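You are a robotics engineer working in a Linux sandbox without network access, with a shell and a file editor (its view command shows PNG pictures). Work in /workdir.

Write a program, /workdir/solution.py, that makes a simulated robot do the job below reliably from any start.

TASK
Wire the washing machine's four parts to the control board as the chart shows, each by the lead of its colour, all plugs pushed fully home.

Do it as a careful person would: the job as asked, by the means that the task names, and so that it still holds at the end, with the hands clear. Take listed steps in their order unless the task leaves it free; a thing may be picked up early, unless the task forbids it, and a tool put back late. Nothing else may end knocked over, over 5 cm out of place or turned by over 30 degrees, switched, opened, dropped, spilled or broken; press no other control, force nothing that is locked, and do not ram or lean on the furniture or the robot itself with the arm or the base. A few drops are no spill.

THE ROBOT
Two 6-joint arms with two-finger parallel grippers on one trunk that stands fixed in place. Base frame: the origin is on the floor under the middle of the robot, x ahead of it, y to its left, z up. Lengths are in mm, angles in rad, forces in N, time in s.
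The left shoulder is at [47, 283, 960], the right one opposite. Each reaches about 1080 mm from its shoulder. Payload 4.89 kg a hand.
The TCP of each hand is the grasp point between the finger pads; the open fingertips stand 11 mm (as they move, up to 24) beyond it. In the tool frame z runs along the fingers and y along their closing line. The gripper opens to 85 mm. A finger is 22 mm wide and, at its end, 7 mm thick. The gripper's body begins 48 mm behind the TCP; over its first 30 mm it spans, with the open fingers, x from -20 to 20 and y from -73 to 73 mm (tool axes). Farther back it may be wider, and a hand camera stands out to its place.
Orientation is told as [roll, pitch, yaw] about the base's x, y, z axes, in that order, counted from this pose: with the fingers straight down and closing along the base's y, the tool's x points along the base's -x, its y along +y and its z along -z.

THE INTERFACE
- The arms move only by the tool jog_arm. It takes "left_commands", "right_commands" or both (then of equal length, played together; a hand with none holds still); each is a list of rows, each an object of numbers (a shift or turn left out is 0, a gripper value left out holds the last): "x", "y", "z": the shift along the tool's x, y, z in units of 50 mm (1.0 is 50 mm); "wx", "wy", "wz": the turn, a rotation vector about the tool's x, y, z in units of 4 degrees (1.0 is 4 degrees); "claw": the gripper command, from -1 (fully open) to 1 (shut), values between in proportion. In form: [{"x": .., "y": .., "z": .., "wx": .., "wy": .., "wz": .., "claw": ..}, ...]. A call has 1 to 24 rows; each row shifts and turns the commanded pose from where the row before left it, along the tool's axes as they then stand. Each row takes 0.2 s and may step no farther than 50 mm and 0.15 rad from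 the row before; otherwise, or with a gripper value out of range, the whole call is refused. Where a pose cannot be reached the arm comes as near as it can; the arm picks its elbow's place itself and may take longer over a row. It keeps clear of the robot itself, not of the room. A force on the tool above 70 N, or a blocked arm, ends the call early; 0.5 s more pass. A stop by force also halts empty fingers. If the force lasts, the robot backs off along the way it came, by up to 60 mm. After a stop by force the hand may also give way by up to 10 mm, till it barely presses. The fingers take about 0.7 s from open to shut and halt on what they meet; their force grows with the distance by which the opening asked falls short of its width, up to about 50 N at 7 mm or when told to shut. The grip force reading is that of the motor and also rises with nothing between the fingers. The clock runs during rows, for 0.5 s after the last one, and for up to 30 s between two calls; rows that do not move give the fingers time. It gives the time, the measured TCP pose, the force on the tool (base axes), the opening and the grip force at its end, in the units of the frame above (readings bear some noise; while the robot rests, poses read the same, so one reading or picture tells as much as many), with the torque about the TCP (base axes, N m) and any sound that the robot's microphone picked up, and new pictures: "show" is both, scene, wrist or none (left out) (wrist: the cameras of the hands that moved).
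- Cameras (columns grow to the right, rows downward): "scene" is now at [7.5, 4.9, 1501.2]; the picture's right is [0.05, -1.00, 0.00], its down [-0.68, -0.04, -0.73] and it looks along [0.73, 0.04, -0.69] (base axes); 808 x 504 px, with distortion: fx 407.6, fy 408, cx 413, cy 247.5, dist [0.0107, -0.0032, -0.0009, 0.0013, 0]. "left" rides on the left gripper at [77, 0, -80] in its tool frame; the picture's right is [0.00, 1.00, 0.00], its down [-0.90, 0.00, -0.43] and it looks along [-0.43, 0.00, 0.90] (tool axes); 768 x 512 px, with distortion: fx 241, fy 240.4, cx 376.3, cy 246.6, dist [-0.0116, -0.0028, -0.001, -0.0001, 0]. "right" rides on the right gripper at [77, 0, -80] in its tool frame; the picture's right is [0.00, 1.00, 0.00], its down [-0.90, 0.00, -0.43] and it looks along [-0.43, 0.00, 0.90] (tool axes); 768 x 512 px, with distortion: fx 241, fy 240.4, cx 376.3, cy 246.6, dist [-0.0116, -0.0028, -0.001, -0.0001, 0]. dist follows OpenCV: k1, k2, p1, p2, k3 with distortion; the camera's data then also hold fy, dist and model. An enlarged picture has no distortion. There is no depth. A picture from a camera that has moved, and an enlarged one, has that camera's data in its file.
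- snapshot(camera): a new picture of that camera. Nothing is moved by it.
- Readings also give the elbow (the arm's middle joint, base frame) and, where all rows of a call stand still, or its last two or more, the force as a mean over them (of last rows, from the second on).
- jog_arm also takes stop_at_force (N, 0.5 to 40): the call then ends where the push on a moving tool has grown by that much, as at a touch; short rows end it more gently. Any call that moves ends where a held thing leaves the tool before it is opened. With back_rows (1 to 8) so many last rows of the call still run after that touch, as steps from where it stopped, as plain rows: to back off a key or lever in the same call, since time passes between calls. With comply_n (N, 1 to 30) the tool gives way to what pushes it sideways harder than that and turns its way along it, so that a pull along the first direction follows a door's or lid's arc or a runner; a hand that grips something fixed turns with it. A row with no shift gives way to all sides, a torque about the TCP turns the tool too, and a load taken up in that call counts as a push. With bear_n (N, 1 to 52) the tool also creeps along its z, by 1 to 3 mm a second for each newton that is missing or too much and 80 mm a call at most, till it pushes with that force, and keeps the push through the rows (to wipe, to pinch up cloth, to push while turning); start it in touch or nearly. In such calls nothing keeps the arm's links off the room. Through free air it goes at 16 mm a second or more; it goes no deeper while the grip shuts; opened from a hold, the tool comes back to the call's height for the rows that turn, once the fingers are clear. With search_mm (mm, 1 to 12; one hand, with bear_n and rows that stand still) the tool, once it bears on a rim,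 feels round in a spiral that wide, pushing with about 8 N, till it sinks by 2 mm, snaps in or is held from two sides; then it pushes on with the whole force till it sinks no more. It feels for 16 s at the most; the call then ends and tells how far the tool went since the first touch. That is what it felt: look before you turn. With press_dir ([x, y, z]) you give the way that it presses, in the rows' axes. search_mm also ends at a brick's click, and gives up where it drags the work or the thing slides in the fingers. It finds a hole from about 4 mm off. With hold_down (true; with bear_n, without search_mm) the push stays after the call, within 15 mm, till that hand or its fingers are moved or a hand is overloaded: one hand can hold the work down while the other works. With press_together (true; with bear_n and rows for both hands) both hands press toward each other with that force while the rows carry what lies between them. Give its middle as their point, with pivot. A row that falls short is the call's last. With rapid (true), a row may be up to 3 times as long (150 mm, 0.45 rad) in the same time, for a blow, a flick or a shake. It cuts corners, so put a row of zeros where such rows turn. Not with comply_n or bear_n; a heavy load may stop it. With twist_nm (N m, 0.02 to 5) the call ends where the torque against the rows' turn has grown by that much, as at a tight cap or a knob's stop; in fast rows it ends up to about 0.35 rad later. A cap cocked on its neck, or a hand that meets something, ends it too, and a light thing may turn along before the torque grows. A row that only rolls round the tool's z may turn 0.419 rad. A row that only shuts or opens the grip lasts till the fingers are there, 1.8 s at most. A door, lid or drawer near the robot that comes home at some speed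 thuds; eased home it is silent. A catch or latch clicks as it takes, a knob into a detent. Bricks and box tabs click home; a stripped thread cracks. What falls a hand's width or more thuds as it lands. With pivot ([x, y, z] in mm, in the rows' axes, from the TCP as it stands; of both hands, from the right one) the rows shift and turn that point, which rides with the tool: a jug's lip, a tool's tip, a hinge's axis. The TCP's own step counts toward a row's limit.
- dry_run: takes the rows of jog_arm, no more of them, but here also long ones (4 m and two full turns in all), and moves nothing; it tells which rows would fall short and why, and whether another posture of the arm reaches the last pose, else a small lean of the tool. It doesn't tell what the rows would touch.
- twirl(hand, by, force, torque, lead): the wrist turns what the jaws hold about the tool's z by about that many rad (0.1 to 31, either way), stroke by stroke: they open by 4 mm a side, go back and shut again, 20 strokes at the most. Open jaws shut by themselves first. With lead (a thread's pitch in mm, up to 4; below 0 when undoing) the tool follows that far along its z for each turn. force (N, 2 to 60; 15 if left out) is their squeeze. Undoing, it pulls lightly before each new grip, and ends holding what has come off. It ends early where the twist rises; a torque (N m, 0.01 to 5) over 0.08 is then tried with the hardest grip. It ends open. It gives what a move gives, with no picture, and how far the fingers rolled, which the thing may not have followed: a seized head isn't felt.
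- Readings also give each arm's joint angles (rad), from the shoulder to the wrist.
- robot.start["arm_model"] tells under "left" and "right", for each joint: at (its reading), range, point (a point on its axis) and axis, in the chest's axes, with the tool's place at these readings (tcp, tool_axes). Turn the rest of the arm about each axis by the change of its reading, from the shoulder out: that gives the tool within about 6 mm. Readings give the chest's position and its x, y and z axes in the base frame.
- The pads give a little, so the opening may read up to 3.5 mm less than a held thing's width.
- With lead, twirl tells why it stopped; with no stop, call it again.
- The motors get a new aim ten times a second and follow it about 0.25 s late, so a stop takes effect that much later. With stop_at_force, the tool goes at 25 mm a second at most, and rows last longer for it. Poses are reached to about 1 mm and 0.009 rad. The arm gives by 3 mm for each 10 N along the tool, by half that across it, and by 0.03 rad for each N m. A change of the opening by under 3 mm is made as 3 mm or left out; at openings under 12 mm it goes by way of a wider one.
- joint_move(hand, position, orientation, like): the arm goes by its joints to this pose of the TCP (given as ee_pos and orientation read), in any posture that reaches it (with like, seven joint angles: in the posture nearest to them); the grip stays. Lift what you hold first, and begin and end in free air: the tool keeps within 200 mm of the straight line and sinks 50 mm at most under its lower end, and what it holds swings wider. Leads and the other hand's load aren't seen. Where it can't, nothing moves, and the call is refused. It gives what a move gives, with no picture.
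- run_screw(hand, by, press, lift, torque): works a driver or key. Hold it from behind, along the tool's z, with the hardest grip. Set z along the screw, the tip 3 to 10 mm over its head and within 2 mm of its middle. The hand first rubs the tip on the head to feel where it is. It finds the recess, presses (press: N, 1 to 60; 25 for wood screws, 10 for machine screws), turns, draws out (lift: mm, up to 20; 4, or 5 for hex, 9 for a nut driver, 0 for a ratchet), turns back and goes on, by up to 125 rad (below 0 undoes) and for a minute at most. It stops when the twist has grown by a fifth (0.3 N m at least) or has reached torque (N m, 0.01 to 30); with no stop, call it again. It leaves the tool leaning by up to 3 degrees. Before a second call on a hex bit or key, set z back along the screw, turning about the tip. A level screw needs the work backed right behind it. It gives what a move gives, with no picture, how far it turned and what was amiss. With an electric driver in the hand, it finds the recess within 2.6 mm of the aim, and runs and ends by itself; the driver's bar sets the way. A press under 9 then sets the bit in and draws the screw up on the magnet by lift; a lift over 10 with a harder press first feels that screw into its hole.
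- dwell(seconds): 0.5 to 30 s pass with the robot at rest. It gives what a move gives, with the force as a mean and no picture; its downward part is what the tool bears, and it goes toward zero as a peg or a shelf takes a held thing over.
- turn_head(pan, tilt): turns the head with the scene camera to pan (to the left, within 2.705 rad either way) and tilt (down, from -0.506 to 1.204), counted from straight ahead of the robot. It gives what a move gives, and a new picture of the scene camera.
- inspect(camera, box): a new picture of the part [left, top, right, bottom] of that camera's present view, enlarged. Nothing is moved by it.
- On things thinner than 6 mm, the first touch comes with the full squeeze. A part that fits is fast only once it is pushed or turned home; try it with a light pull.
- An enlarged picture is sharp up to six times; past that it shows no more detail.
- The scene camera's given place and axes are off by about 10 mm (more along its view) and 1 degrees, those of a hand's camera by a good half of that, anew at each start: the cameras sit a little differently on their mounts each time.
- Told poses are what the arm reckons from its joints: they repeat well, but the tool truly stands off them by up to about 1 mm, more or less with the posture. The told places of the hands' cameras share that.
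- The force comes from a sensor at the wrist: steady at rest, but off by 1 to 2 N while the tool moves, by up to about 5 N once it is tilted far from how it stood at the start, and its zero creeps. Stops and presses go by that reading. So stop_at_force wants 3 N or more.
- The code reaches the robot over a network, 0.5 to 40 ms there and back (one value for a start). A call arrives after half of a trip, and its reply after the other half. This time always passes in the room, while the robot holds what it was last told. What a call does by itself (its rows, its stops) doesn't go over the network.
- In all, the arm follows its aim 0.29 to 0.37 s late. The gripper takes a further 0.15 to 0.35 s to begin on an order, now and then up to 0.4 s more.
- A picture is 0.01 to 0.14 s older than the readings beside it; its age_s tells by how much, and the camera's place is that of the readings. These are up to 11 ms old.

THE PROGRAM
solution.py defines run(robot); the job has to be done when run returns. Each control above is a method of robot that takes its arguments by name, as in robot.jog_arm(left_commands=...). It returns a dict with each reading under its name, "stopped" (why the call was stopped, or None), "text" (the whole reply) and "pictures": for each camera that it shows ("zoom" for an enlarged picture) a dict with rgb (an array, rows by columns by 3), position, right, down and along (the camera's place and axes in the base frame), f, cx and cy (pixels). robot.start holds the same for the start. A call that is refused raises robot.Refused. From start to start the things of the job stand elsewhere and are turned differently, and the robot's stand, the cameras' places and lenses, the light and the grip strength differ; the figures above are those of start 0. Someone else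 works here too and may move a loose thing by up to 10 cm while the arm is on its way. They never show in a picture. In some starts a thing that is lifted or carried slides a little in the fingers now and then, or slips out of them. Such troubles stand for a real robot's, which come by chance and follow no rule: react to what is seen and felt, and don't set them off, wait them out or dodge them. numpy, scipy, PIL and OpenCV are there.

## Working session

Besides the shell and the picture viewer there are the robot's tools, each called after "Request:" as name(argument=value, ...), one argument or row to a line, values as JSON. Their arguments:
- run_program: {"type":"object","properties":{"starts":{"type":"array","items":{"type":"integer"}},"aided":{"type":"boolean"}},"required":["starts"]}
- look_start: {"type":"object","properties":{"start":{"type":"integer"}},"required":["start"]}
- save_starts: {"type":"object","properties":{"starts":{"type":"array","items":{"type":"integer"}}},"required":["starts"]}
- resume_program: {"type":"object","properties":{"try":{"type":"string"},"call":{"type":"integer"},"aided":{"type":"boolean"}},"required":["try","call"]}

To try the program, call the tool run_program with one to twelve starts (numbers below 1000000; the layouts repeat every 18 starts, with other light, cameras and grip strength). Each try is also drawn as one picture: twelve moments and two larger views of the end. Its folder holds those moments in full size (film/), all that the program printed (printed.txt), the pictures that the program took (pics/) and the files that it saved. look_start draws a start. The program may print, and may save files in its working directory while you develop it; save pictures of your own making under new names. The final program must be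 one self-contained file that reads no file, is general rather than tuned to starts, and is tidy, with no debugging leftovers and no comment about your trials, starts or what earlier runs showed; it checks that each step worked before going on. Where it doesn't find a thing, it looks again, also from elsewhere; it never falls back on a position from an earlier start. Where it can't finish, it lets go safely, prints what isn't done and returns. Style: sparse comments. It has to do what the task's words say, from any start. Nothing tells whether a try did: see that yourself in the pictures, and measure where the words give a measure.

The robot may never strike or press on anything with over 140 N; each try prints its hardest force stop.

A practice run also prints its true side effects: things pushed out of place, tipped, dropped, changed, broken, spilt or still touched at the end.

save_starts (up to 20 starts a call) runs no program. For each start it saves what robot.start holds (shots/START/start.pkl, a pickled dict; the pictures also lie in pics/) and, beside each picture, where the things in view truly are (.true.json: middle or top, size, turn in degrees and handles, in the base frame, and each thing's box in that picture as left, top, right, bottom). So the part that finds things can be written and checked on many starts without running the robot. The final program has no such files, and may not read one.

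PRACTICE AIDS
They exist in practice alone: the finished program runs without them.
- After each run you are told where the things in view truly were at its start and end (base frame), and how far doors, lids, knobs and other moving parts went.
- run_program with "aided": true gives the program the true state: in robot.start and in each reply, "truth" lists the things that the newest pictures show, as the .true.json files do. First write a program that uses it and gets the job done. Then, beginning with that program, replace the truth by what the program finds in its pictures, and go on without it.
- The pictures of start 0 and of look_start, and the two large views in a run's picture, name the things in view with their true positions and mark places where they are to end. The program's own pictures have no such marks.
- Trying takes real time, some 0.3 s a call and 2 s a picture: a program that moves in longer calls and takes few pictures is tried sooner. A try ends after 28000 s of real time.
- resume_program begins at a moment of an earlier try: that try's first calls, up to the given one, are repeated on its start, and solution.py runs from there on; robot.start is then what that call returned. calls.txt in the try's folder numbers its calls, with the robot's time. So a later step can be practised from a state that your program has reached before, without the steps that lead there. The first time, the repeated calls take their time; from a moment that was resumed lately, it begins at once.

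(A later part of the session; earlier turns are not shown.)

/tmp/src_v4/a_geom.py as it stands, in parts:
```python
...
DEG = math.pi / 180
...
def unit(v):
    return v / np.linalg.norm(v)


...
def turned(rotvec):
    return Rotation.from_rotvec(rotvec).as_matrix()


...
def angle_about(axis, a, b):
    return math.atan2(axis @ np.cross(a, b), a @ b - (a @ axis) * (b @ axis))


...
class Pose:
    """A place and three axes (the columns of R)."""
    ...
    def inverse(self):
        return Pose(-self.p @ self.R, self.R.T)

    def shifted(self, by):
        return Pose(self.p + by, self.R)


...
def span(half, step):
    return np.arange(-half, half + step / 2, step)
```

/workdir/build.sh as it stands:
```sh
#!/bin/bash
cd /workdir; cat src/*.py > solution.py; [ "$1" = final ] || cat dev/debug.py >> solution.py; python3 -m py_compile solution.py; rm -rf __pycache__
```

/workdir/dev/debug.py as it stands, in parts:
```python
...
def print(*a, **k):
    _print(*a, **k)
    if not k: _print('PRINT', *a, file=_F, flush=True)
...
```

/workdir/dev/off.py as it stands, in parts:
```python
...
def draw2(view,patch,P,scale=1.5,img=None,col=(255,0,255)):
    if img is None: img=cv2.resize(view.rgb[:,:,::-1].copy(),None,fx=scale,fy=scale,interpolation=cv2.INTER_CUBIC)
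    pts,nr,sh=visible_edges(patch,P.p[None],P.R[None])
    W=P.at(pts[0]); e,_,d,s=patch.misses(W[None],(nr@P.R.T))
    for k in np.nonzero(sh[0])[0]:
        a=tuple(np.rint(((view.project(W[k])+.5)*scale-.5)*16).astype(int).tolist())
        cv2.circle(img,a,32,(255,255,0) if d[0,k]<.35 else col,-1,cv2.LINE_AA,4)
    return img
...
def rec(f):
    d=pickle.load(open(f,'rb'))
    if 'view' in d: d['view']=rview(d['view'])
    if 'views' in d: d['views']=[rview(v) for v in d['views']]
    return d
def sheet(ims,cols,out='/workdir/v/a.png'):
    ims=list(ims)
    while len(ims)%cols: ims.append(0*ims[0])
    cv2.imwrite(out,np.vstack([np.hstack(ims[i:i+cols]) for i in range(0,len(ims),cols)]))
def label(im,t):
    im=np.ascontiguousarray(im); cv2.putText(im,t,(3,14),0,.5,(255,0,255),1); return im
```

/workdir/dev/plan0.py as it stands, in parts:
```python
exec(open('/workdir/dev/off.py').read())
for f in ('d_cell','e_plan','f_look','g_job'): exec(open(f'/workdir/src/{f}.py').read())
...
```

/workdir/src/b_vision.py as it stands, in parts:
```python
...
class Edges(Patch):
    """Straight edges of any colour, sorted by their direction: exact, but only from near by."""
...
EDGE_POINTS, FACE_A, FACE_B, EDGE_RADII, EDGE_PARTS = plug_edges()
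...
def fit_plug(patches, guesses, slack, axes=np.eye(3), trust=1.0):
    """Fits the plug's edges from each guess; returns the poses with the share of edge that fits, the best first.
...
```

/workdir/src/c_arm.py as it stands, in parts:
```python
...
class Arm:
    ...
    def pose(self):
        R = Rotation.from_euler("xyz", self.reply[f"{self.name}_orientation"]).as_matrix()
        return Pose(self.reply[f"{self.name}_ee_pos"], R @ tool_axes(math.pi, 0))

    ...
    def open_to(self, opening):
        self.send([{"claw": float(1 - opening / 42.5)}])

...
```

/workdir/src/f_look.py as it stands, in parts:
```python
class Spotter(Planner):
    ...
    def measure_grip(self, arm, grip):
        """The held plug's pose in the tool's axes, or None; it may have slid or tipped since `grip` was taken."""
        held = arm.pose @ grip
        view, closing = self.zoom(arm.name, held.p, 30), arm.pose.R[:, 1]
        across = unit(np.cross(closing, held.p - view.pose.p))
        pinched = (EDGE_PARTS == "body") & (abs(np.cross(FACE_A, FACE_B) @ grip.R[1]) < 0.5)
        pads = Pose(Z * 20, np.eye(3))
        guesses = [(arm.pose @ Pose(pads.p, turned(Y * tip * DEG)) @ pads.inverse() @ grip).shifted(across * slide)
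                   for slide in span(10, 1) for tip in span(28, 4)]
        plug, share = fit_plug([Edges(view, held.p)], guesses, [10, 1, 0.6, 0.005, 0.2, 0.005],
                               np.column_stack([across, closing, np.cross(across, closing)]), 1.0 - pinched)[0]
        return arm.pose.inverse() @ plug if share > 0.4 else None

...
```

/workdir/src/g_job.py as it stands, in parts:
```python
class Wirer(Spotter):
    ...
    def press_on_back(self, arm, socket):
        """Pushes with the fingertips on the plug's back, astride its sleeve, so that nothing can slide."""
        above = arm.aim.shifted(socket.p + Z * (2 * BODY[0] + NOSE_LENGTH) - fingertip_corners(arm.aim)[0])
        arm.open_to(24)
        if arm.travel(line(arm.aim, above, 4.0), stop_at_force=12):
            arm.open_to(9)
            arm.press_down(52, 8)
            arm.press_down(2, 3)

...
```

View /workdir/v/a.png

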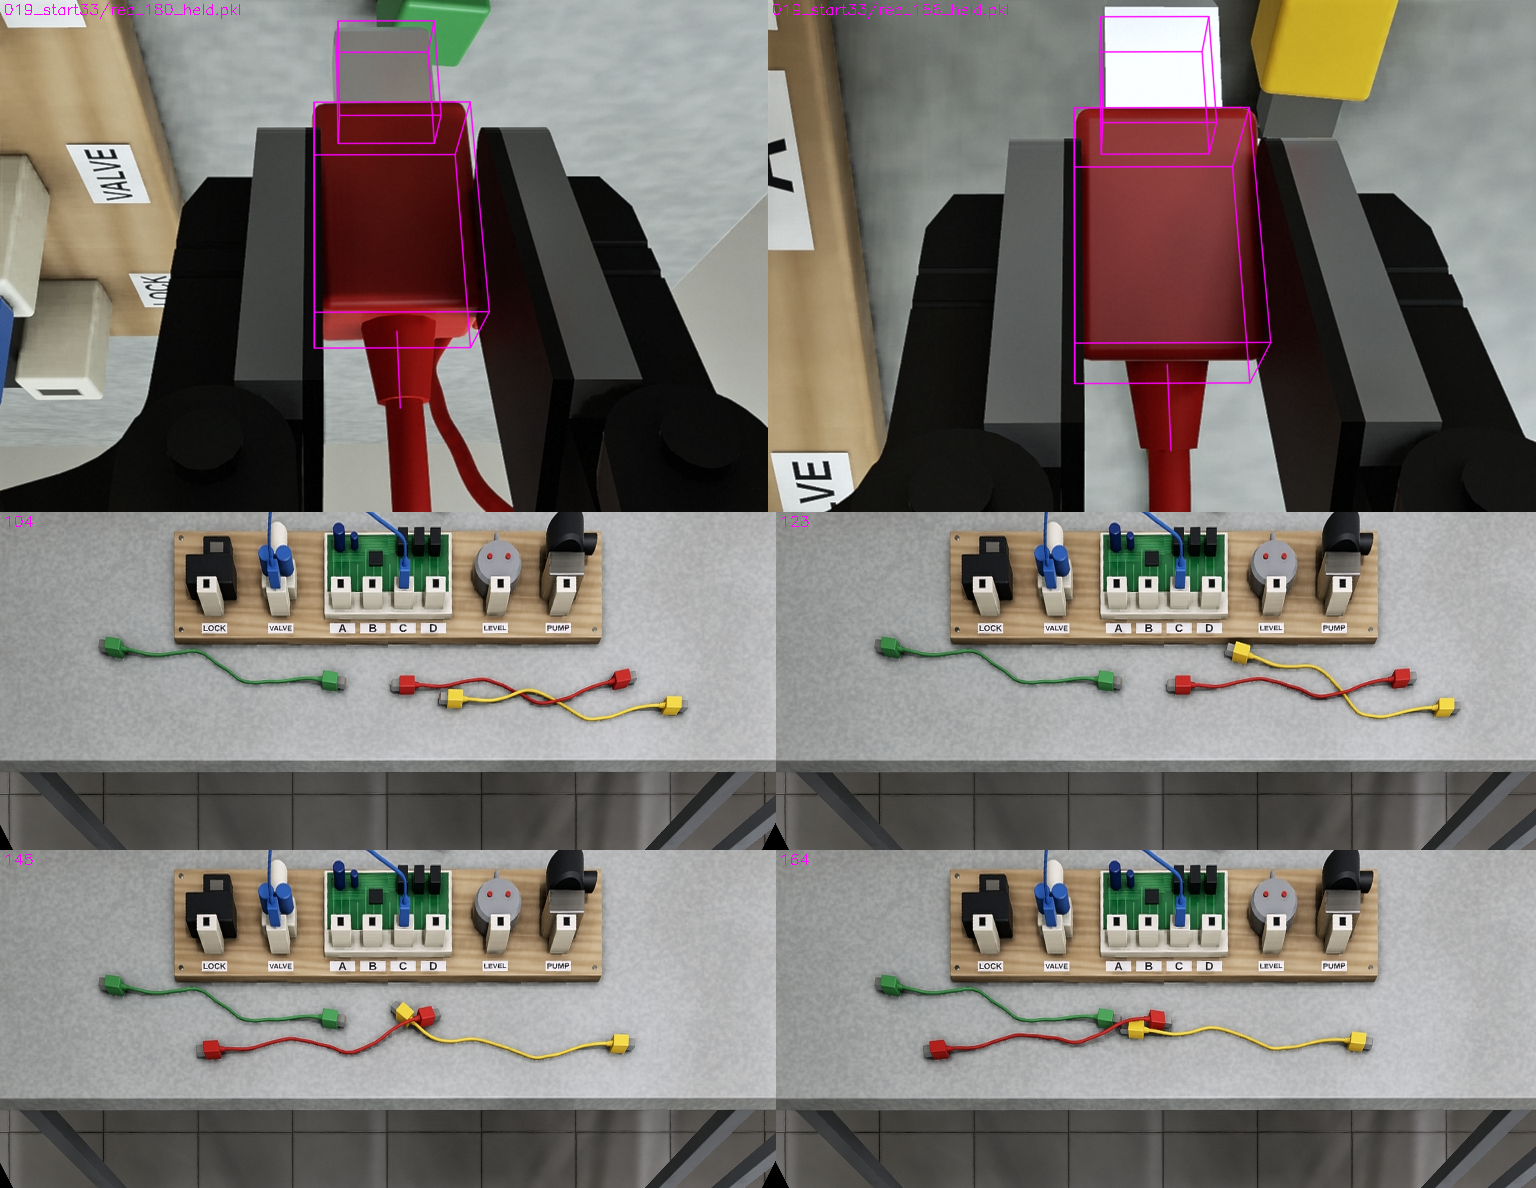

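```bash
cd /workdir && cat > dev/h8.py <<'EOF'
exec(open('/workdir/dev/off.py').read())
def fits(f,slack=[10,1,0.6,.005,.2,.005]):
    d=rec(f); view=d['view']; T=Pose(*d['tool']); grip=Pose(*d['grip']); held=T@grip
    closing=T.R[:,1]; across=unit(np.cross(closing, held.p-view.pose.p)); A=np.column_stack([across, closing, np.cross(across, closing)])
    pinched = (EDGE_PARTS == "body") & (abs(np.cross(FACE_A, FACE_B) @ grip.R[1]) < 0.5)
    E=[Edges(view,held.p)]; pads=Pose(Z*20,np.eye(3))
    G=[(T@Pose(pads.p,turned(Y*t*DEG))@pads.inverse()@grip).shifted(across*s) for s in span(10,1) for t in span(28,4)]
    pit=lambda P:math.atan2(P.R[0,0],P.R[2,0])/DEG
    out=[]
    for P,s in fit_plug(E,G,slack,A,1.0-pinched):
        p=pit(T.inverse()@P)-pit(grip)
        if all(abs(p-o[0])>6 for o in out): out.append((p,s,P))
    return view,E[0],out
if __name__=='__main__':
  view,E,out=fits('runs/019_start33/rec_180_held.pkl')
  sheet([label(draw2(view,E,P,1),f'{p:.0f} {s:.2f}') for p,s,P in out[:4]],2)
  for f in sorted(glob.glob('runs/01[89]*/rec_*held.pkl')):
    o=fits(f)[2]
    if o[0][1]-o[1][1]<0.2: print(f[5:-9],[(round(p),round(s,2)) for p,s,_ in o[:3]])
EOF
python3 dev/h8.py
```

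```text
018_start0/rec_074 [(0, np.float64(0.77)), (8, np.float64(0.73)), (-20, np.float64(0.6))]
018_start0/rec_101 [(2, np.float64(0.75)), (-19, np.float64(0.67)), (-43, np.float64(0.66))]
018_start0/rec_152 [(5, np.float64(0.87)), (-20, np.float64(0.68)), (-41, np.float64(0.67))]
018_start0/rec_179 [(0, np.float64(0.84)), (8, np.float64(0.73)), (-24, np.float64(0.65))]
018_start0/rec_231 [(3, np.float64(0.78)), (-22, np.float64(0.63)), (-41, np.float64(0.56))]
018_start0/rec_258 [(2, np.float64(0.87)), (-14, np.float64(0.73)), (-43, np.float64(0.67))]
018_start3/rec_072 [(14, np.float64(0.8)), (24, np.float64(0.74)), (-41, np.float64(0.61))]
018_start3/rec_101 [(2, np.float64(0.7)), (-24, np.float64(0.7)), (-16, np.float64(0.69))]
018_start3/rec_149 [(1, np.float64(0.88)), (9, np.float64(0.69)), (-8, np.float64(0.66))]
018_start3/rec_176 [(3, np.float64(0.81)), (-12, np.float64(0.7)), (-20, np.float64(0.69))]
018_start3/rec_225 [(1, np.float64(0.8)), (30, np.float64(0.69)), (12, np.float64(0.68))]
018_start3/rec_252 [(0, np.float64(0.78)), (7, np.float64(0.7)), (-29, np.float64(0.64))]
018_start4/rec_074 [(0, np.float64(0.78)), (7, np.float64(0.73)), (-36, np.float64(0.59))]
018_start4/rec_205 [(0, np.float64(0.87)), (-11, np.float64(0.75)), (-29, np.float64(0.66))]
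018_start4/rec_231 [(0, np.float64(0.79)), (8, np.float64(0.71)), (-26, np.float64(0.65))]
018_start4/rec_258 [(0, np.float64(0.78)), (-24, np.float64(0.67)), (-37, np.float64(0.59))]
018_start4/rec_284 [(0, np.float64(0.86)), (-7, np.float64(0.73)), (8, np.float64(0.62))]
018_start4/rec_332 [(-1, np.float64(0.86)), (-23, np.float64(0.67)), (-45, np.float64(0.62))]
018_start4/rec_358 [(1, np.float64(0.83)), (9, np.float64(0.72)), (-6, np.float64(0.64))]
018_start4/rec_544 [(6, np.float64(0.65)), (-29, np.float64(0.63)), (-1, np.float64(0.57))]
019_start18/rec_075 [(3, np.float64(0.77)), (-23, np.float64(0.66)), (9, np.float64(0.58))]
019_start18/rec_109 [(1, np.float64(0.73)), (-16, np.float64(0.62)), (14, np.float64(0.6))]
019_start18/rec_163 [(0, np.float64(0.75)), (6, np.float64(0.74)), (-10, np.float64(0.6))]
019_start18/rec_188 [(1, np.float64(0.85)), (-19, np.float64(0.66)), (10, np.float64(0.53))]
019_start18/rec_237 [(1, np.float64(0.79)), (-6, np.float64(0.68)), (7, np.float64(0.61))]
019_start18/rec_269 [(4, np.float64(0.8)), (-21, np.float64(0.65)), (-32, np.float64(0.65))]
019_start33/rec_087 [(1, np.float64(0.8)), (14, np.float64(0.65)), (-22, np.float64(0.62))]
019_start33/rec_180 [(-25, np.float64(0.63)), (-12, np.float64(0.6)), (2, np.float64(0.58))]
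019_start33/rec_186 [(14, np.float64(0.86)), (23, np.float64(0.79)), (-33, np.float64(0.61))]
019_start33/rec_212 [(0, np.float64(0.82)), (-43, np.float64(0.69)), (-16, np.float64(0.67))]
019_start33/rec_271 [(0, np.float64(0.82)), (6, np.float64(0.73)), (-15, np.float64(0.52))]
019_start33/rec_320 [(0, np.float64(0.84)), (-44, np.float64(0.67)), (-19, np.float64(0.65))]
019_start33/rec_347 [(0, np.float64(0.78)), (-22, np.float64(0.65)), (7, np.float64(0.6))]
```

View /workdir/v/a.png

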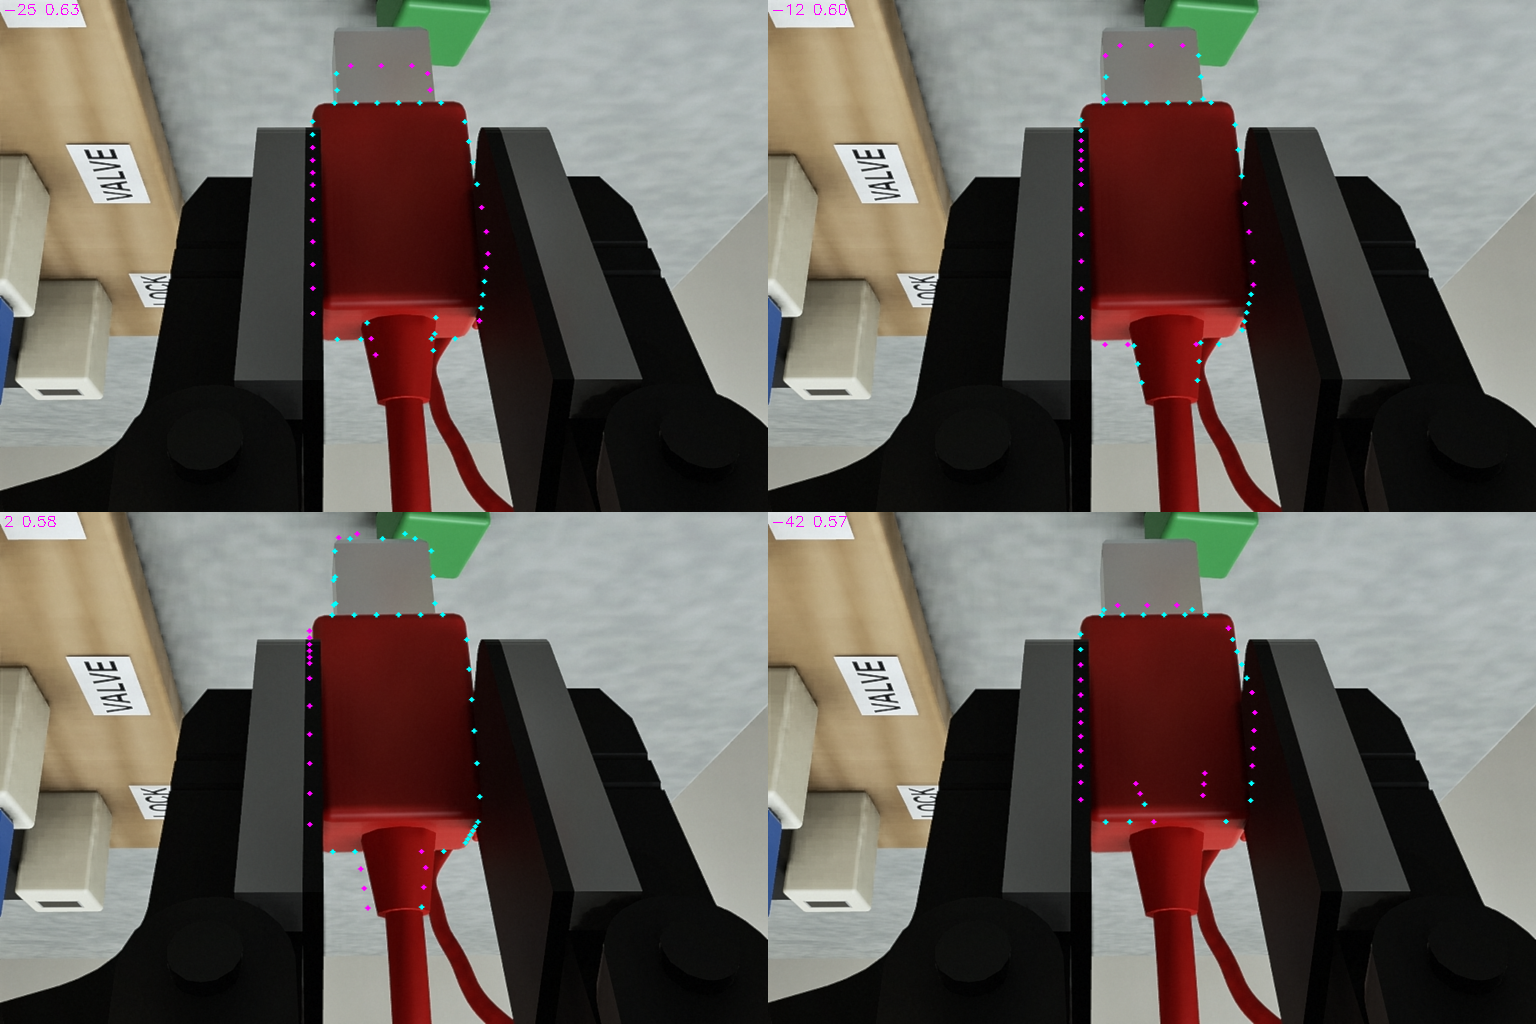

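```bash
cd /workdir && cat > dev/h9.py <<'EOF'
exec(open('/workdir/dev/off.py').read())
data=[]
for f in sorted(glob.glob('runs/01[789]*/rec_*held.pkl')+glob.glob('runs/02*/rec_*held.pkl')):
    d=rec(f); view=d['view']; T=Pose(*d['tool']); grip=Pose(*d['grip']); data.append((f,view,T,grip,Edges(view,(T@grip).p)))
known={'018_start3/rec_072':14,'019_start33/rec_186':14}
def ev(slack,wn,wc):
    M=[];S=[];D=[]
    for f,view,T,grip,E in data:
        held=T@grip; closing=T.R[:,1]; across=unit(np.cross(closing, held.p-view.pose.p)); A=np.column_stack([across, closing, np.cross(across, closing)])
        cross=abs(np.cross(FACE_A, FACE_B) @ grip.R[1]) > 0.5
        trust=np.where(EDGE_PARTS=='body',cross*wc,np.where(cross&(EDGE_PARTS=='nose'),wn,1.0))
        pads=Pose(Z*20,np.eye(3))
        G=[(T@Pose(pads.p,turned(Y*t*DEG))@pads.inverse()@grip).shifted(across*s) for s in span(10,1) for t in span(28,4)]
        pit=lambda P:math.atan2(P.R[0,0],P.R[2,0])/DEG
        r=[(pit(T.inverse()@P)-pit(grip),s) for P,s in fit_plug([E],G,slack,A,trust)]
        t=known.get(f[5:-9],1.5)
        good=max((s,p) for p,s in r if abs(p-t)<5); bad=max((s,p) for p,s in r if abs(p-t)>=5)
        M.append((round(good[0]-bad[0],2),round(bad[1]-t))); S.append(good[0]); D.append(good[1]-t)
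    print(slack,wn,wc,'margins',[(float(a),b) for a,b in sorted(M)[:7]],'share',np.round(np.percentile(S,[0,10,50]),2),'sd',np.std(D).round(2),flush=True)
a=[([10,1,.6,.005,.2,.005],1,1),([10,1,.6,.005,.2,.05],1,1),([10,1,.6,.005,.2,.05],2,1),([10,1,.6,.03,.2,.05],3,1.5)]
ev(*a[int(sys.argv[1])])
EOF
for i in 0 1 2 3; do python3 dev/h9.py $i & done; wait; nproc
```

```text
[10, 1, 0.6, 0.005, 0.2, 0.05] 2 1 margins [(-0.05, 6), (-0.0, 5), (0.01, 7), (0.04, 6), (0.05, 5), (0.05, 19), (0.06, 5)] share [0.69 0.74 0.81] sd 1.69
2bash:  4729 Killed                     python3 dev/h9.py $i
```

```bash
cd /workdir && python3 - <<'EOF'
s=open('dev/h9.py').read()
s=s.replace("grip,Edges(view,(T@grip).p)))","grip,None))").replace("        held=T@grip;","        held=T@grip; E=Edges(view,held.p);")
open('dev/h9.py','w').write(s)
EOF
for i in 0 1 3; do python3 dev/h9.py $i; done; free -m | head -2
```

```text
[10, 1, 0.6, 0.005, 0.2, 0.005] 1 1 margins [(-0.06, -27), (0.0, -25), (0.02, -30), (0.02, 5), (0.03, -25), (0.03, -23), (0.04, 7)] share [0.58 0.72 0.82] sd 1.5
[10, 1, 0.6, 0.005, 0.2, 0.05] 1 1 margins [(0.02, 5), (0.03, -25), (0.03, -17), (0.04, 5), (0.05, 5), (0.05, 6), (0.07, 5)] share [0.73 0.77 0.83] sd 1.6
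[10, 1, 0.6, 0.03, 0.2, 0.05] 3 1.5 margins [(-0.06, 6), (-0.0, 7), (0.01, 5), (0.01, 19), (0.04, 6), (0.05, 6), (0.06, 5)] share [0.68 0.74 0.81] sd 1.75
               total        used        free      shared  buff/cache   available
Mem:            3984         374        3511          13         317        3609
```

```bash
cd /workdir && python3 - <<'EOF'
def sub(f,a,b):
    s=open(f).read(); assert s.count(a)==1,(f,a,s.count(a)); open(f,'w').write(s.replace(a,b))
F='src/f_look.py'
sub(F,'''        plug, share = fit_plug([Edges(view, held.p)], guesses, [10, 1, 0.6, 0.005, 0.2, 0.005],
                               np.column_stack([across, closing, np.cross(across, closing)]), 1.0 - pinched)[0]
''','''        fits = fit_plug([Edges(view, held.p)], guesses, [10, 1, 0.6, 0.005, 0.2, 0.05],
                        np.column_stack([across, closing, np.cross(across, closing)]), 1.0 - pinched)
        plug, share = max(fits, key=lambda fit: fit[1] - 0.2 * abs(angle_about(closing, held.R[:, 0], fit[0].R[:, 0])))
''')
sub(F,'return arm.pose.inverse() @ plug if share > 0.4 else None','return arm.pose.inverse() @ plug if share > 0.45 else None')
sub('src/g_job.py','arm.open_to(9)','arm.open_to(8)')
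EOF
./build.sh
```

```text
(no output)
```

Request:
run_program(
  starts=[19,20,22,23,24,26,28,29,30,32,34,35],
)

```text
start 19: the program ran to its end; ended at 795 s after 348 calls; force stops 0; side effects: none; picture: runs/020_start19/film.png
truly, at the start (base frame, mm): red lead middle [824.0, -335.0, 743.0]; red plug middle [804.0, -160.0, 747.0], turned 7.0 degrees; red plug middle [844.0, -510.0, 747.0], turned -173.0 degrees; blue lead middle [704.0, 118.0, 743.0]; blue plug middle [692.0, 293.0, 747.0], turned 4.0 degrees; blue plug middle [715.0, -59.0, 747.0], turned -176.0 degrees; yellow lead middle [749.0, -405.0, 743.0]; yellow plug middle [705.0, -234.0, 747.0], turned 14.0 degrees; yellow plug middle [793.0, -576.0, 747.0], turned -166.0 degrees; green lead middle [823.0, 169.0, 743.0]; green plug middle [843.0, 345.0, 747.0], turned -5.0 degrees; green plug middle [811.0, -6.0, 747.0], turned 175.0 degrees
truly, at the end (base frame, mm): red lead middle [902.0, 41.0, 861.0]; red plug middle [890.0, 164.0, 796.0], turned 0.0 degrees; red plug middle [890.0, -86.0, 796.0], turned 180.0 degrees; blue lead middle [936.0, -28.0, 834.0]; blue plug middle [890.0, 60.0, 796.0], turned 0.0 degrees; blue plug middle [890.0, -134.0, 796.0], turned 180.0 degrees; yellow lead middle [885.0, -161.0, 867.0]; yellow plug middle [890.0, -38.0, 796.0], turned 0.0 degrees; yellow plug middle [890.0, -280.0, 796.0], turned 180.0 degrees; green lead middle [890.0, -290.0, 878.0]; green plug middle [890.0, -182.0, 796.0], turned 0.0 degrees; green plug middle [890.0, -380.0, 796.0], turned 180.0 degrees
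the plug has slipped out of the fingers
all four leads are wired

start 20: the program ran to its end; ended at 1458 s after 642 calls; force stops 5, the hardest at 103 N; side effects: none; picture: runs/020_start20/film.png
truly, at the start (base frame, mm): red lead middle [789.0, -375.0, 743.0]; red plug middle [750.0, -202.0, 747.0], turned 15.0 degrees; red plug middle [839.0, -543.0, 747.0], turned -165.0 degrees; blue lead middle [658.0, 144.0, 743.0]; blue plug middle [669.0, 320.0, 747.0], turned -4.0 degrees; blue plug middle [647.0, -33.0, 747.0], turned 176.0 degrees; yellow lead middle [678.0, -309.0, 743.0]; yellow plug middle [705.0, -135.0, 747.0], turned -9.0 degrees; yellow plug middle [651.0, -484.0, 747.0], turned 171.0 degrees; green lead middle [664.0, 59.0, 744.0]; green plug middle [655.0, 235.0, 747.0], turned -2.0 degrees; green plug middle [643.0, -118.0, 747.0], turned 178.0 degrees
truly, at the end (base frame, mm): red lead middle [851.0, 41.0, 860.0]; red plug middle [840.0, 165.0, 796.0], turned 0.0 degrees; red plug middle [840.0, -86.0, 796.0], turned -180.0 degrees; blue lead middle [824.0, -42.0, 859.0]; blue plug middle [840.0, 61.0, 798.0], turned 0.0 degrees; blue plug middle [840.0, -134.0, 798.0], turned -179.0 degrees; yellow lead middle [817.0, -167.0, 853.0]; yellow plug middle [840.0, -38.0, 796.0], turned 0.0 degrees; yellow plug middle [840.0, -280.0, 796.0], turned -179.0 degrees; green lead middle [829.0, -287.0, 834.0]; green plug middle [854.0, -227.0, 759.0], turned -107.0 degrees; green plug middle [840.0, -380.0, 796.0], turned -180.0 degrees
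the green plug can't be reached
the green plug can't be reached
the green plug can't be made out
the green plug can't be made out
the green plug can't be made out
the green plug can't be made out
the green plug can't be made out
the green plug can't be made out
the green plug can't be made out
the green plug can't be made out
the green plug isn't where it was
the right hand can't get to [ 500. -520. 1000.]
the right hand can't get to [ 500. -520. 1000.]
the right hand can't get to [ 500. -520. 1000.]
the right hand can't get to [ 500. -520. 1000.]
the right hand can't get to [ 500. -520. 1000.]
the green plug can't be made out
the green plug can't be made out
not wired: green

start 22: the program ran to its end; ended at 1039 s after 460 calls; force stops 5, the hardest at 102 N; side effects: none; picture: runs/020_start22/film.png
truly, at the start (base frame, mm): red lead middle [784.0, -266.0, 743.0]; red plug middle [753.0, -92.0, 747.0], turned 10.0 degrees; red plug middle [816.0, -439.0, 747.0], turned -170.0 degrees; blue lead middle [741.0, 272.0, 743.0]; blue plug middle [805.0, 437.0, 747.0], turned -21.0 degrees; blue plug middle [677.0, 108.0, 747.0], turned 159.0 degrees; yellow lead middle [715.0, -313.0, 743.0]; yellow plug middle [670.0, -142.0, 747.0], turned 15.0 degrees; yellow plug middle [760.0, -484.0, 747.0], turned -165.0 degrees; green lead middle [712.0, 131.0, 744.0]; green plug middle [712.0, 308.0, 748.0], turned -1.0 degrees; green plug middle [712.0, -45.0, 747.0], turned 180.0 degrees
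truly, at the end (base frame, mm): red lead middle [858.0, 143.0, 857.0]; red plug middle [840.0, 265.0, 796.0], turned 0.0 degrees; red plug middle [840.0, 14.0, 796.0], turned 180.0 degrees; blue lead middle [836.0, 56.0, 878.0]; blue plug middle [840.0, 160.0, 796.0], turned 0.0 degrees; blue plug middle [840.0, -34.0, 796.0], turned 180.0 degrees; yellow lead middle [848.0, -71.0, 860.0]; yellow plug middle [839.0, 61.0, 797.0], turned 0.0 degrees; yellow plug middle [840.0, -180.0, 796.0], turned 0.0 degrees; green lead middle [868.0, -189.0, 860.0]; green plug middle [839.0, -82.0, 796.0], turned 0.0 degrees; green plug middle [840.0, -280.0, 796.0], turned 180.0 degrees
the right hand can't get to [ 500. -520. 1000.]
the right hand can't get to [ 500. -520. 1000.]
the right hand can't get to [ 500. -520. 1000.]
the right hand can't get to [ 500. -520. 1000.]
the right hand can't get to [ 500. -520. 1000.]
all four leads are wired

start 23: the program ran to its end; ended at 761 s after 335 calls; force stops 1, the hardest at 70 N; side effects: none; picture: runs/020_start23/film.png
truly, at the start (base frame, mm): red lead middle [784.0, -269.0, 747.0]; red plug middle [757.0, -94.0, 747.0], turned 8.0 degrees; red plug middle [808.0, -444.0, 748.0], turned -172.0 degrees; blue lead middle [687.0, 142.0, 743.0]; blue plug middle [708.0, 317.0, 747.0], turned -7.0 degrees; blue plug middle [665.0, -33.0, 747.0], turned 173.0 degrees; yellow lead middle [760.0, -371.0, 743.0]; yellow plug middle [699.0, -206.0, 747.0], turned 20.0 degrees; yellow plug middle [821.0, -537.0, 747.0], turned -160.0 degrees; green lead middle [760.0, 199.0, 743.0]; green plug middle [754.0, 375.0, 747.0], turned 2.0 degrees; green plug middle [767.0, 23.0, 747.0], turned -178.0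 degrees
truly, at the end (base frame, mm): red lead middle [851.0, 86.0, 858.0]; red plug middle [840.0, 215.0, 796.0], turned 0.0 degrees; red plug middle [840.0, -36.0, 796.0], turned 180.0 degrees; blue lead middle [886.0, 22.0, 838.0]; blue plug middle [840.0, 110.0, 796.0], turned 0.0 degrees; blue plug middle [840.0, -84.0, 796.0], turned 180.0 degrees; yellow lead middle [837.0, -110.0, 868.0]; yellow plug middle [840.0, 12.0, 796.0], turned 0.0 degrees; yellow plug middle [840.0, -230.0, 796.0], turned 180.0 degrees; green lead middle [862.0, -221.0, 870.0]; green plug middle [840.0, -132.0, 796.0], turned 0.0 degrees; green plug middle [840.0, -330.0, 796.0], turned -180.0 degrees
all four leads are wired

start 24: the program ran to its end; ended at 798 s after 345 calls; force stops 0; side effects: none; picture: runs/020_start24/film.png
truly, at the start (base frame, mm): red lead middle [816.0, -323.0, 743.0]; red plug middle [795.0, -148.0, 747.0], turned 7.0 degrees; red plug middle [837.0, -498.0, 747.0], turned -173.0 degrees; blue lead middle [750.0, 214.0, 743.0]; blue plug middle [747.0, 390.0, 747.0], turned 1.0 degrees; blue plug middle [752.0, 37.0, 747.0], turned -179.0 degrees; yellow lead middle [714.0, -242.0, 743.0]; yellow plug middle [695.0, -66.0, 747.0], turned 6.0 degrees; yellow plug middle [733.0, -417.0, 747.0], turned -174.0 degrees; green lead middle [776.0, 66.0, 743.0]; green plug middle [786.0, 241.0, 747.0], turned -6.0 degrees; green plug middle [748.0, -110.0, 747.0], turned 174.0 degrees
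truly, at the end (base frame, mm): red lead middle [889.0, 91.0, 862.0]; red plug middle [890.0, 215.0, 796.0], turned 0.0 degrees; red plug middle [890.0, -36.0, 796.0], turned -179.0 degrees; blue lead middle [927.0, 22.0, 859.0]; blue plug middle [890.0, 110.0, 796.0], turned 0.0 degrees; blue plug middle [890.0, -84.0, 796.0], turned 180.0 degrees; yellow lead middle [894.0, -110.0, 867.0]; yellow plug middle [890.0, 12.0, 796.0], turned 0.0 degrees; yellow plug middle [890.0, -230.0, 796.0], turned 180.0 degrees; green lead middle [884.0, -209.0, 848.0]; green plug middle [890.0, -132.0, 796.0], turned 180.0 degrees; green plug middle [890.0, -330.0, 796.0], turned 180.0 degrees
the plug has slipped out of the fingers
all four leads are wired

start 26: the program ran to its end; ended at 1487 s after 649 calls; force stops 0; side effects: none; picture: runs/020_start26/film.png
truly, at the start (base frame, mm): red lead middle [735.0, -243.0, 743.0]; red plug middle [739.0, -66.0, 747.0], turned -1.0 degrees; red plug middle [732.0, -419.0, 747.0], turned 179.0 degrees; blue lead middle [659.0, 197.0, 743.0]; blue plug middle [639.0, 372.0, 747.0], turned 7.0 degrees; blue plug middle [679.0, 21.0, 747.0], turned -173.0 degrees; yellow lead middle [699.0, -237.0, 743.0]; yellow plug middle [700.0, -60.0, 747.0], turned 0.0 degrees; yellow plug middle [698.0, -413.0, 747.0], turned 180.0 degrees; green lead middle [764.0, 253.0, 743.0]; green plug middle [801.0, 426.0, 747.0], turned -11.0 degrees; green plug middle [735.0, 79.0, 747.0], turned 169.0 degrees
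truly, at the end (base frame, mm): red lead middle [852.0, 142.0, 860.0]; red plug middle [840.0, 265.0, 796.0], turned 0.0 degrees; red plug middle [840.0, 14.0, 796.0], turned -180.0 degrees; blue lead middle [886.0, 72.0, 839.0]; blue plug middle [840.0, 160.0, 796.0], turned 0.0 degrees; blue plug middle [839.0, -34.0, 796.0], turned 180.0 degrees; yellow lead middle [864.0, -126.0, 837.0]; yellow plug middle [816.0, -60.0, 771.0], turned -166.0 degrees; yellow plug middle [840.0, -180.0, 796.0], turned -180.0 degrees; green lead middle [865.0, -189.0, 865.0]; green plug middle [840.0, -82.0, 796.0], turned 0.0 degrees; green plug middle [840.0, -280.0, 796.0], turned 180.0 degrees
the plug has slipped out of the fingers
the yellow plug hasn't gone home
the plug has slipped out of the fingers
no clean grip on the yellow plug (opening 23 mm)
no clean grip on the yellow plug (opening 23 mm)
no clean grip on the yellow plug (opening 23 mm)
the yellow plug can't be reached
the yellow plug can't be reached
the yellow plug can't be made out
the yellow plug can't be made out
no loose plug is in sight
no loose plug is in sight
no loose plug is in sight
no loose plug is in sight
no loose plug is in sight
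no loose plug is in sight
the yellow plug can't be made out
no loose plug is in sight
not wired: yellow

start 28: the program ran to its end; ended at 844 s after 368 calls; force stops 0; side effects: none; picture: runs/020_start28/film.png
truly, at the start (base frame, mm): red lead middle [787.0, -205.0, 743.0]; red plug middle [774.0, -29.0, 747.0], turned 4.0 degrees; red plug middle [800.0, -381.0, 747.0], turned -176.0 degrees; blue lead middle [727.0, 236.0, 743.0]; blue plug middle [757.0, 409.0, 747.0], turned -10.0 degrees; blue plug middle [696.0, 62.0, 747.0], turned 170.0 degrees; yellow lead middle [731.0, -276.0, 743.0]; yellow plug middle [724.0, -100.0, 747.0], turned 3.0 degrees; yellow plug middle [739.0, -452.0, 747.0], turned -177.0 degrees; green lead middle [823.0, 213.0, 743.0]; green plug middle [836.0, 390.0, 747.0], turned -3.0 degrees; green plug middle [817.0, 37.0, 747.0], turned 177.0 degrees
truly, at the end (base frame, mm): red lead middle [906.0, 141.0, 856.0]; red plug middle [890.0, 265.0, 796.0], turned 1.0 degrees; red plug middle [890.0, 14.0, 796.0], turned -180.0 degrees; blue lead middle [906.0, 74.0, 875.0]; blue plug middle [890.0, 160.0, 796.0], turned 0.0 degrees; blue plug middle [890.0, -34.0, 796.0], turned 180.0 degrees; yellow lead middle [899.0, -63.0, 867.0]; yellow plug middle [890.0, 62.0, 796.0], turned 0.0 degrees; yellow plug middle [890.0, -180.0, 796.0], turned 180.0 degrees; green lead middle [905.0, -160.0, 851.0]; green plug middle [890.0, -82.0, 796.0], turned 180.0 degrees; green plug middle [890.0, -280.0, 796.0], turned 180.0 degrees
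all four leads are wired

start 29: the program ran to its end; ended at 857 s after 373 calls; force stops 0; side effects: none; picture: runs/020_start29/film.png
truly, at the start (base frame, mm): red lead middle [723.0, -253.0, 743.0]; red plug middle [723.0, -78.0, 747.0], turned 1.0 degrees; red plug middle [724.0, -427.0, 747.0], turned -178.0 degrees; blue lead middle [682.0, 233.0, 744.0]; blue plug middle [682.0, 409.0, 747.0], turned -1.0 degrees; blue plug middle [673.0, 56.0, 748.0], turned 172.0 degrees; yellow lead middle [713.0, -277.0, 744.0]; yellow plug middle [662.0, -105.0, 747.0], turned 9.0 degrees; yellow plug middle [772.0, -445.0, 747.0], turned -166.0 degrees; green lead middle [681.0, 156.0, 743.0]; green plug middle [715.0, 329.0, 747.0], turned -11.0 degrees; green plug middle [647.0, -16.0, 747.0], turned 170.0 degrees
truly, at the end (base frame, mm): red lead middle [854.0, 141.0, 859.0]; red plug middle [840.0, 265.0, 796.0], turned -1.0 degrees; red plug middle [840.0, 14.0, 796.0], turned 180.0 degrees; blue lead middle [835.0, 75.0, 871.0]; blue plug middle [840.0, 160.0, 796.0], turned 0.0 degrees; blue plug middle [839.0, -34.0, 796.0], turned 180.0 degrees; yellow lead middle [821.0, -69.0, 847.0]; yellow plug middle [840.0, 62.0, 796.0], turned 0.0 degrees; yellow plug middle [840.0, -181.0, 796.0], turned 180.0 degrees; green lead middle [846.0, -191.0, 877.0]; green plug middle [840.0, -82.0, 796.0], turned 0.0 degrees; green plug middle [840.0, -281.0, 796.0], turned 180.0 degrees
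all four leads are wired

start 30: the program ran to its end; ended at 693 s after 309 calls; force stops 0; side effects: none; picture: runs/020_start30/film.png
truly, at the start (base frame, mm): red lead middle [757.0, -273.0, 743.0]; red plug middle [766.0, -97.0, 747.0], turned -3.0 degrees; red plug middle [749.0, -449.0, 747.0], turned 177.0 degrees; blue lead middle [659.0, 228.0, 743.0]; blue plug middle [673.0, 404.0, 747.0], turned -5.0 degrees; blue plug middle [644.0, 52.0, 747.0], turned 175.0 degrees; yellow lead middle [733.0, -209.0, 743.0]; yellow plug middle [756.0, -34.0, 747.0], turned -7.0 degrees; yellow plug middle [710.0, -384.0, 747.0], turned 173.0 degrees; green lead middle [717.0, 132.0, 743.0]; green plug middle [724.0, 308.0, 747.0], turned -2.0 degrees; green plug middle [709.0, -45.0, 747.0], turned 178.0 degrees
truly, at the end (base frame, mm): red lead middle [836.0, 142.0, 861.0]; red plug middle [840.0, 265.0, 796.0], turned 0.0 degrees; red plug middle [840.0, 14.0, 796.0], turned -180.0 degrees; blue lead middle [885.0, 73.0, 847.0]; blue plug middle [840.0, 160.0, 796.0], turned 0.0 degrees; blue plug middle [840.0, -34.0, 796.0], turned 180.0 degrees; yellow lead middle [822.0, -64.0, 837.0]; yellow plug middle [840.0, 62.0, 796.0], turned 0.0 degrees; yellow plug middle [840.0, -180.0, 796.0], turned 180.0 degrees; green lead middle [865.0, -163.0, 854.0]; green plug middle [840.0, -82.0, 796.0], turned 180.0 degrees; green plug middle [840.0, -280.0, 796.0], turned 180.0 degrees
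all four leads are wired

start 32: the program ran to its end; ended at 776 s after 348 calls; force stops 0; side effects: none; picture: runs/020_start32/film.png
truly, at the start (base frame, mm): red lead middle [758.0, -339.0, 743.0]; red plug middle [736.0, -164.0, 747.0], turned 7.0 degrees; red plug middle [781.0, -514.0, 747.0], turned -173.0 degrees; blue lead middle [795.0, 260.0, 748.0]; blue plug middle [831.0, 433.0, 747.0], turned -12.0 degrees; blue plug middle [759.0, 87.0, 747.0], turned 168.0 degrees; yellow lead middle [685.0, -330.0, 743.0]; yellow plug middle [675.0, -154.0, 747.0], turned 3.0 degrees; yellow plug middle [695.0, -506.0, 747.0], turned -177.0 degrees; green lead middle [690.0, 103.0, 743.0]; green plug middle [702.0, 279.0, 747.0], turned -4.0 degrees; green plug middle [677.0, -73.0, 747.0], turned 176.0 degrees
truly, at the end (base frame, mm): red lead middle [857.0, 93.0, 856.0]; red plug middle [840.0, 215.0, 796.0], turned 0.0 degrees; red plug middle [840.0, -36.0, 796.0], turned 180.0 degrees; blue lead middle [848.0, 8.0, 878.0]; blue plug middle [840.0, 110.0, 796.0], turned 0.0 degrees; blue plug middle [840.0, -84.0, 796.0], turned -180.0 degrees; yellow lead middle [825.0, -114.0, 863.0]; yellow plug middle [840.0, 12.0, 796.0], turned 0.0 degrees; yellow plug middle [840.0, -230.0, 796.0], turned 180.0 degrees; green lead middle [848.0, -230.0, 822.0]; green plug middle [839.0, -132.0, 796.0], turned 0.0 degrees; green plug middle [840.0, -330.0, 796.0], turned -180.0 degrees
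the plug has slipped out of the fingers
all four leads are wired

start 34: the program ran to its end; ended at 752 s after 329 calls; force stops 0; side effects: none; picture: runs/020_start34/film.png
truly, at the start (base frame, mm): red lead middle [755.0, -151.0, 743.0]; red plug middle [721.0, 23.0, 747.0], turned 11.0 degrees; red plug middle [788.0, -324.0, 747.0], turned -169.0 degrees; blue lead middle [771.0, 389.0, 743.0]; blue plug middle [782.0, 565.0, 747.0], turned -4.0 degrees; blue plug middle [760.0, 213.0, 747.0], turned 176.0 degrees; yellow lead middle [694.0, -65.0, 743.0]; yellow plug middle [705.0, 111.0, 747.0], turned -4.0 degrees; yellow plug middle [686.0, -241.0, 747.0], turned 177.0 degrees; green lead middle [687.0, 222.0, 743.0]; green plug middle [717.0, 395.0, 747.0], turned -10.0 degrees; green plug middle [655.0, 48.0, 747.0], turned 170.0 degrees
truly, at the end (base frame, mm): red lead middle [822.0, 239.0, 849.0]; red plug middle [840.0, 365.0, 796.0], turned 0.0 degrees; red plug middle [840.0, 114.0, 796.0], turned -180.0 degrees; blue lead middle [847.0, 143.0, 838.0]; blue plug middle [840.0, 260.0, 796.0], turned 0.0 degrees; blue plug middle [840.0, 65.0, 796.0], turned 0.0 degrees; yellow lead middle [852.0, 43.0, 861.0]; yellow plug middle [840.0, 161.0, 796.0], turned 0.0 degrees; yellow plug middle [840.0, -80.0, 796.0], turned 180.0 degrees; green lead middle [869.0, -73.0, 868.0]; green plug middle [840.0, 18.0, 796.0], turned 0.0 degrees; green plug middle [840.0, -180.0, 796.0], turned 180.0 degrees
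the plug has slipped out of the fingers
all four leads are wired

start 35: the program ran to its end; ended at 773 s after 338 calls; force stops 0; side effects: none; picture: runs/020_start35/film.png
truly, at the start (base frame, mm): red lead middle [762.0, -283.0, 743.0]; red plug middle [764.0, -107.0, 747.0], turned -1.0 degrees; red plug middle [760.0, -459.0, 747.0], turned 179.0 degrees; blue lead middle [647.0, 208.0, 743.0]; blue plug middle [656.0, 384.0, 747.0], turned -3.0 degrees; blue plug middle [638.0, 31.0, 747.0], turned 177.0 degrees; yellow lead middle [737.0, -222.0, 743.0]; yellow plug middle [750.0, -46.0, 747.0], turned -4.0 degrees; yellow plug middle [725.0, -398.0, 747.0], turned 176.0 degrees; green lead middle [701.0, 189.0, 743.0]; green plug middle [719.0, 364.0, 747.0], turned -6.0 degrees; green plug middle [681.0, 13.0, 747.0], turned 174.0 degrees
truly, at the end (base frame, mm): red lead middle [838.0, 141.0, 862.0]; red plug middle [840.0, 265.0, 796.0], turned -1.0 degrees; red plug middle [840.0, 14.0, 796.0], turned -180.0 degrees; blue lead middle [867.0, 53.0, 850.0]; blue plug middle [840.0, 160.0, 796.0], turned 0.0 degrees; blue plug middle [839.0, -34.0, 797.0], turned 180.0 degrees; yellow lead middle [834.0, -58.0, 859.0]; yellow plug middle [840.0, 62.0, 796.0], turned 0.0 degrees; yellow plug middle [840.0, -180.0, 796.0], turned 180.0 degrees; green lead middle [846.0, -190.0, 877.0]; green plug middle [840.0, -82.0, 796.0], turned 0.0 degrees; green plug middle [840.0, -281.0, 796.0], turned -180.0 degrees
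all four leads are wired
```

```bash
cd /workdir; python3 dev/sum.py runs/020_start20 | cut -c1-230 | head -19;  python3 dev/sum.py runs/020_start22 | cut -c1-300 | grep -n -B3 "can't get" ; python3 dev/sum.py runs/020_start26 | cut -c1-250 | sed -n '10,20p'; python3 dev/sum.py runs/020_start{19,23,24,32,34} | grep -E "slipped|force on the tool|STOP@[0-9]*\(t" | cut -c1-260
```

```text
== runs/020_start20 PRINT not wired: green
@38 r (-89,-94,8|105,0,-0)0.71 4.6 r15w18 (-130,360,8|96,-0,0) la0.80 o18.1
@59 r (-102,15,8|-89,0,1)0.72 2.8 r58w18 3 la0.87 o18.1 mg0.87 e-7 b30 <snap>
@86 r (-120,290,8|117,-0,0)0.68 2.5 l46w18 0 la0.78 o18.1 mg0.85 e-7 b30 <snap>
@112 g (-196,-4,8|-92,0,1)0.67 5.6 r15w18 (-160,-480,8|-89,-0,0) la0.73 o18.1
@132 b (-151,173,8|92,0,-0)0.70 4.8 l15w18 (-160,280,8|86,-0,0) la0.76 o18.1
@151 b (-161,281,8|88,0,-0)0.72 5.4 l15w18 (-160,400,8|87,-0,0) la0.76 o18.1
@170 g (-151,-252,8|-81,-1,1)0.63 5.0 r15w18 (-160,-480,8|-87,-0,0) la0.76 o18.1
@191 b (-151,171,8|91,0,-0)0.70 6.7 l58w18 1 la0.75 o18.1 mg0.89 e-7 b30 <snap>
@218 b (-158,-85,9|-133,-4,-0)0.72 7.3 r52w18 4 la0.81 o18.1 tip6 mg0.78 e-7 b30 <snap>
@244 g (-115,-273,8|-96,-0,1)0.66 4.7 r15w18 (-130,-440,8|-94,-0,0) la0.77 o18.1
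@263 y (-127,-24,8|74,0,-0)0.77 4.8 r15w18 (-160,160,8|88,-0,0) la0.84 o18.1
@284 y (-162,162,8|90,0,-0)0.73 3.4 l58w18 2 la0.79 o18.1 mg0.88 e-7 b30 <snap>
@311 y (-153,-162,8|-131,-0,-0)0.73 3.1 r58w18 6 la0.88 o18.1 mg0.83 e-7 b30 <snap>
@337 g (-131,-440,8|-101,-0,1)0.66 13.5 r58w18 7 la0.80 o18.1 mg0.85 STOP@356 b20 STOP@357(it sank and bears again, or is held from) e-8 b30 b38 b52 <snap> BACK [ 0.6  1.4 24.6] open 8.0
@371 g (12,-117,20|-21,-0,0)0.60 inf None None !! the green plug can't be reached
@380 g (12,-117,21|-21,0,0)0.60 inf None None !! the green plug can't be reached
@395 g (23,43,36|-22,-78,71)0.41 (18,85,67|-22,79,-68)0.29 (16,50,50|-8,-75,80)0.32 None0.00 !! the green plug can't be made out
@416 g None0.00 !! the green plug can't be made out
12-@274 y (-101,-196,8|-118,0,-0)0.71 3.5 r46w18 6 la0.87 o18.0 mg0.86 e-7 b30 <snap>
13-@300 b (-133,-86,8|-107,0,0)0.72 3.7 l15w18 (-160,-240,8|-100,-0,0) la0.80 o18.0
14-@322 b (-103,99,8|80,0,-0)0.73 2.2 l58w18 1 la0.78[-0.3, -1.7] o18.0 mg0.90[0.2, 1.6, 0.4] e-8 b30 <snap>
15:@349 b (-141,-76,8|-129,-1,-0)0.69 2.7 r36fw18 4 la0.83[-1.5, -2.2] o18.0 mg0.74 e-9 b30 <snap> STOP@372 STOP@373 STOP@374 STOP@375 STOP@376 STOP@377(the force on the tool passed its limit a) !! the right hand can't get to [ 500. -520. 1000.] STOP@378 STOP@379(the force on the tool passed its limit 
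@247 g (-104,92,8|-101,0,1)0.65 4.3 r15w18 (-160,-360,8|-96,-0,0) la0.76 o18.1
@269 g (-131,-16,8|85,0,-1)0.68 2.0 l40w18 5 la0.79[-0.0, -1.9] o18.1 mg0.77[-0.2, 1.2, 1.6] e-7 b30 <snap> STOP@293 STOP@294
@299 g (-135,-321,8|-127,0,-0)0.68 1.1 r58w18 7 la0.84 o18.1 STOP@312(the held thing left the tool; the comman) !! the plug has slipped out of the fingers
@317 g (-86,-346,9|-117,-3,1)0.68 1.3 r52w18 7 la0.82 o18.1 mg0.80 e-7 b30 <snap>
@343 y (-81,35,16|127,-23,139)0.73 4.4 l40w18 2 la0.77 !! no clean grip on the yellow plug (opening 23 mm)
@361 y (-81,35,16|127,-23,138)0.73 5.0 l40w18 2 la0.76 !! no clean grip on the yellow plug (opening 23 mm)
@379 y (-81,35,16|128,-23,138)0.73 5.3 l15w18 (-100,120,8|88,-0,0) la0.82 !! no clean grip on the yellow plug (opening 23 mm)
@397 y (-114,-214,8|-154,-1,-0)0.73 7.4 r15w18 (-160,-360,8|-103,-0,0) la0.83 o18.1 STOP@411
@416 y (-145,-311,8|-124,-0,0)0.73 14.4 r58w18 6 la0.86[-1.6, -1.2] o18.1 mg0.85 e-7 b30 <snap>
@442 y (-21,-49,32|-168,-1,90)0.68 inf None None !! the yellow plug can't be reached
@451 y (-21,-49,32|-168,-1,90)0.68 inf None None !! the yellow plug can't be reached
@166 g (-78,107,8|-95,0,1)0.74 4.7 r0w18 (-100,-360,8|-93,-0,0) la0.73 o17.9 STOP@179(the held thing left the tool; the comman) !! the plug has slipped out of the fingers
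@111 r (-113,-22,8|-83,-0,1)0.72 1.6 r58w18 3 la0.84 o17.8 mg0.89 STOP@130 b20 STOP@131(it sank and bears again, or is held from) e-9 b30 b38 b52 <snap> STOP@138(the force on the tool passed its limit a) BACK [ 0.1 -0.4 23.4] open 8.0
@137 b (-126,237,8|117,-0,0)0.67 1.9 l40w18 1 la0.78 o18.1 STOP@150(the held thing left the tool; the comman) !! the plug has slipped out of the fingers
@38 g (-162,-10,8|-94,0,1)0.70 2.7 r58w18 7 la0.84 o17.9 STOP@51(the held thing left the tool; the comman) !! the plug has slipped out of the fingers
@266 b (-140,-85,8|-129,-1,-0)0.69 2.3 l58w18 4 la0.82 o18.1 STOP@280(the held thing left the tool; the comman) !! the plug has slipped out of the fingers
```

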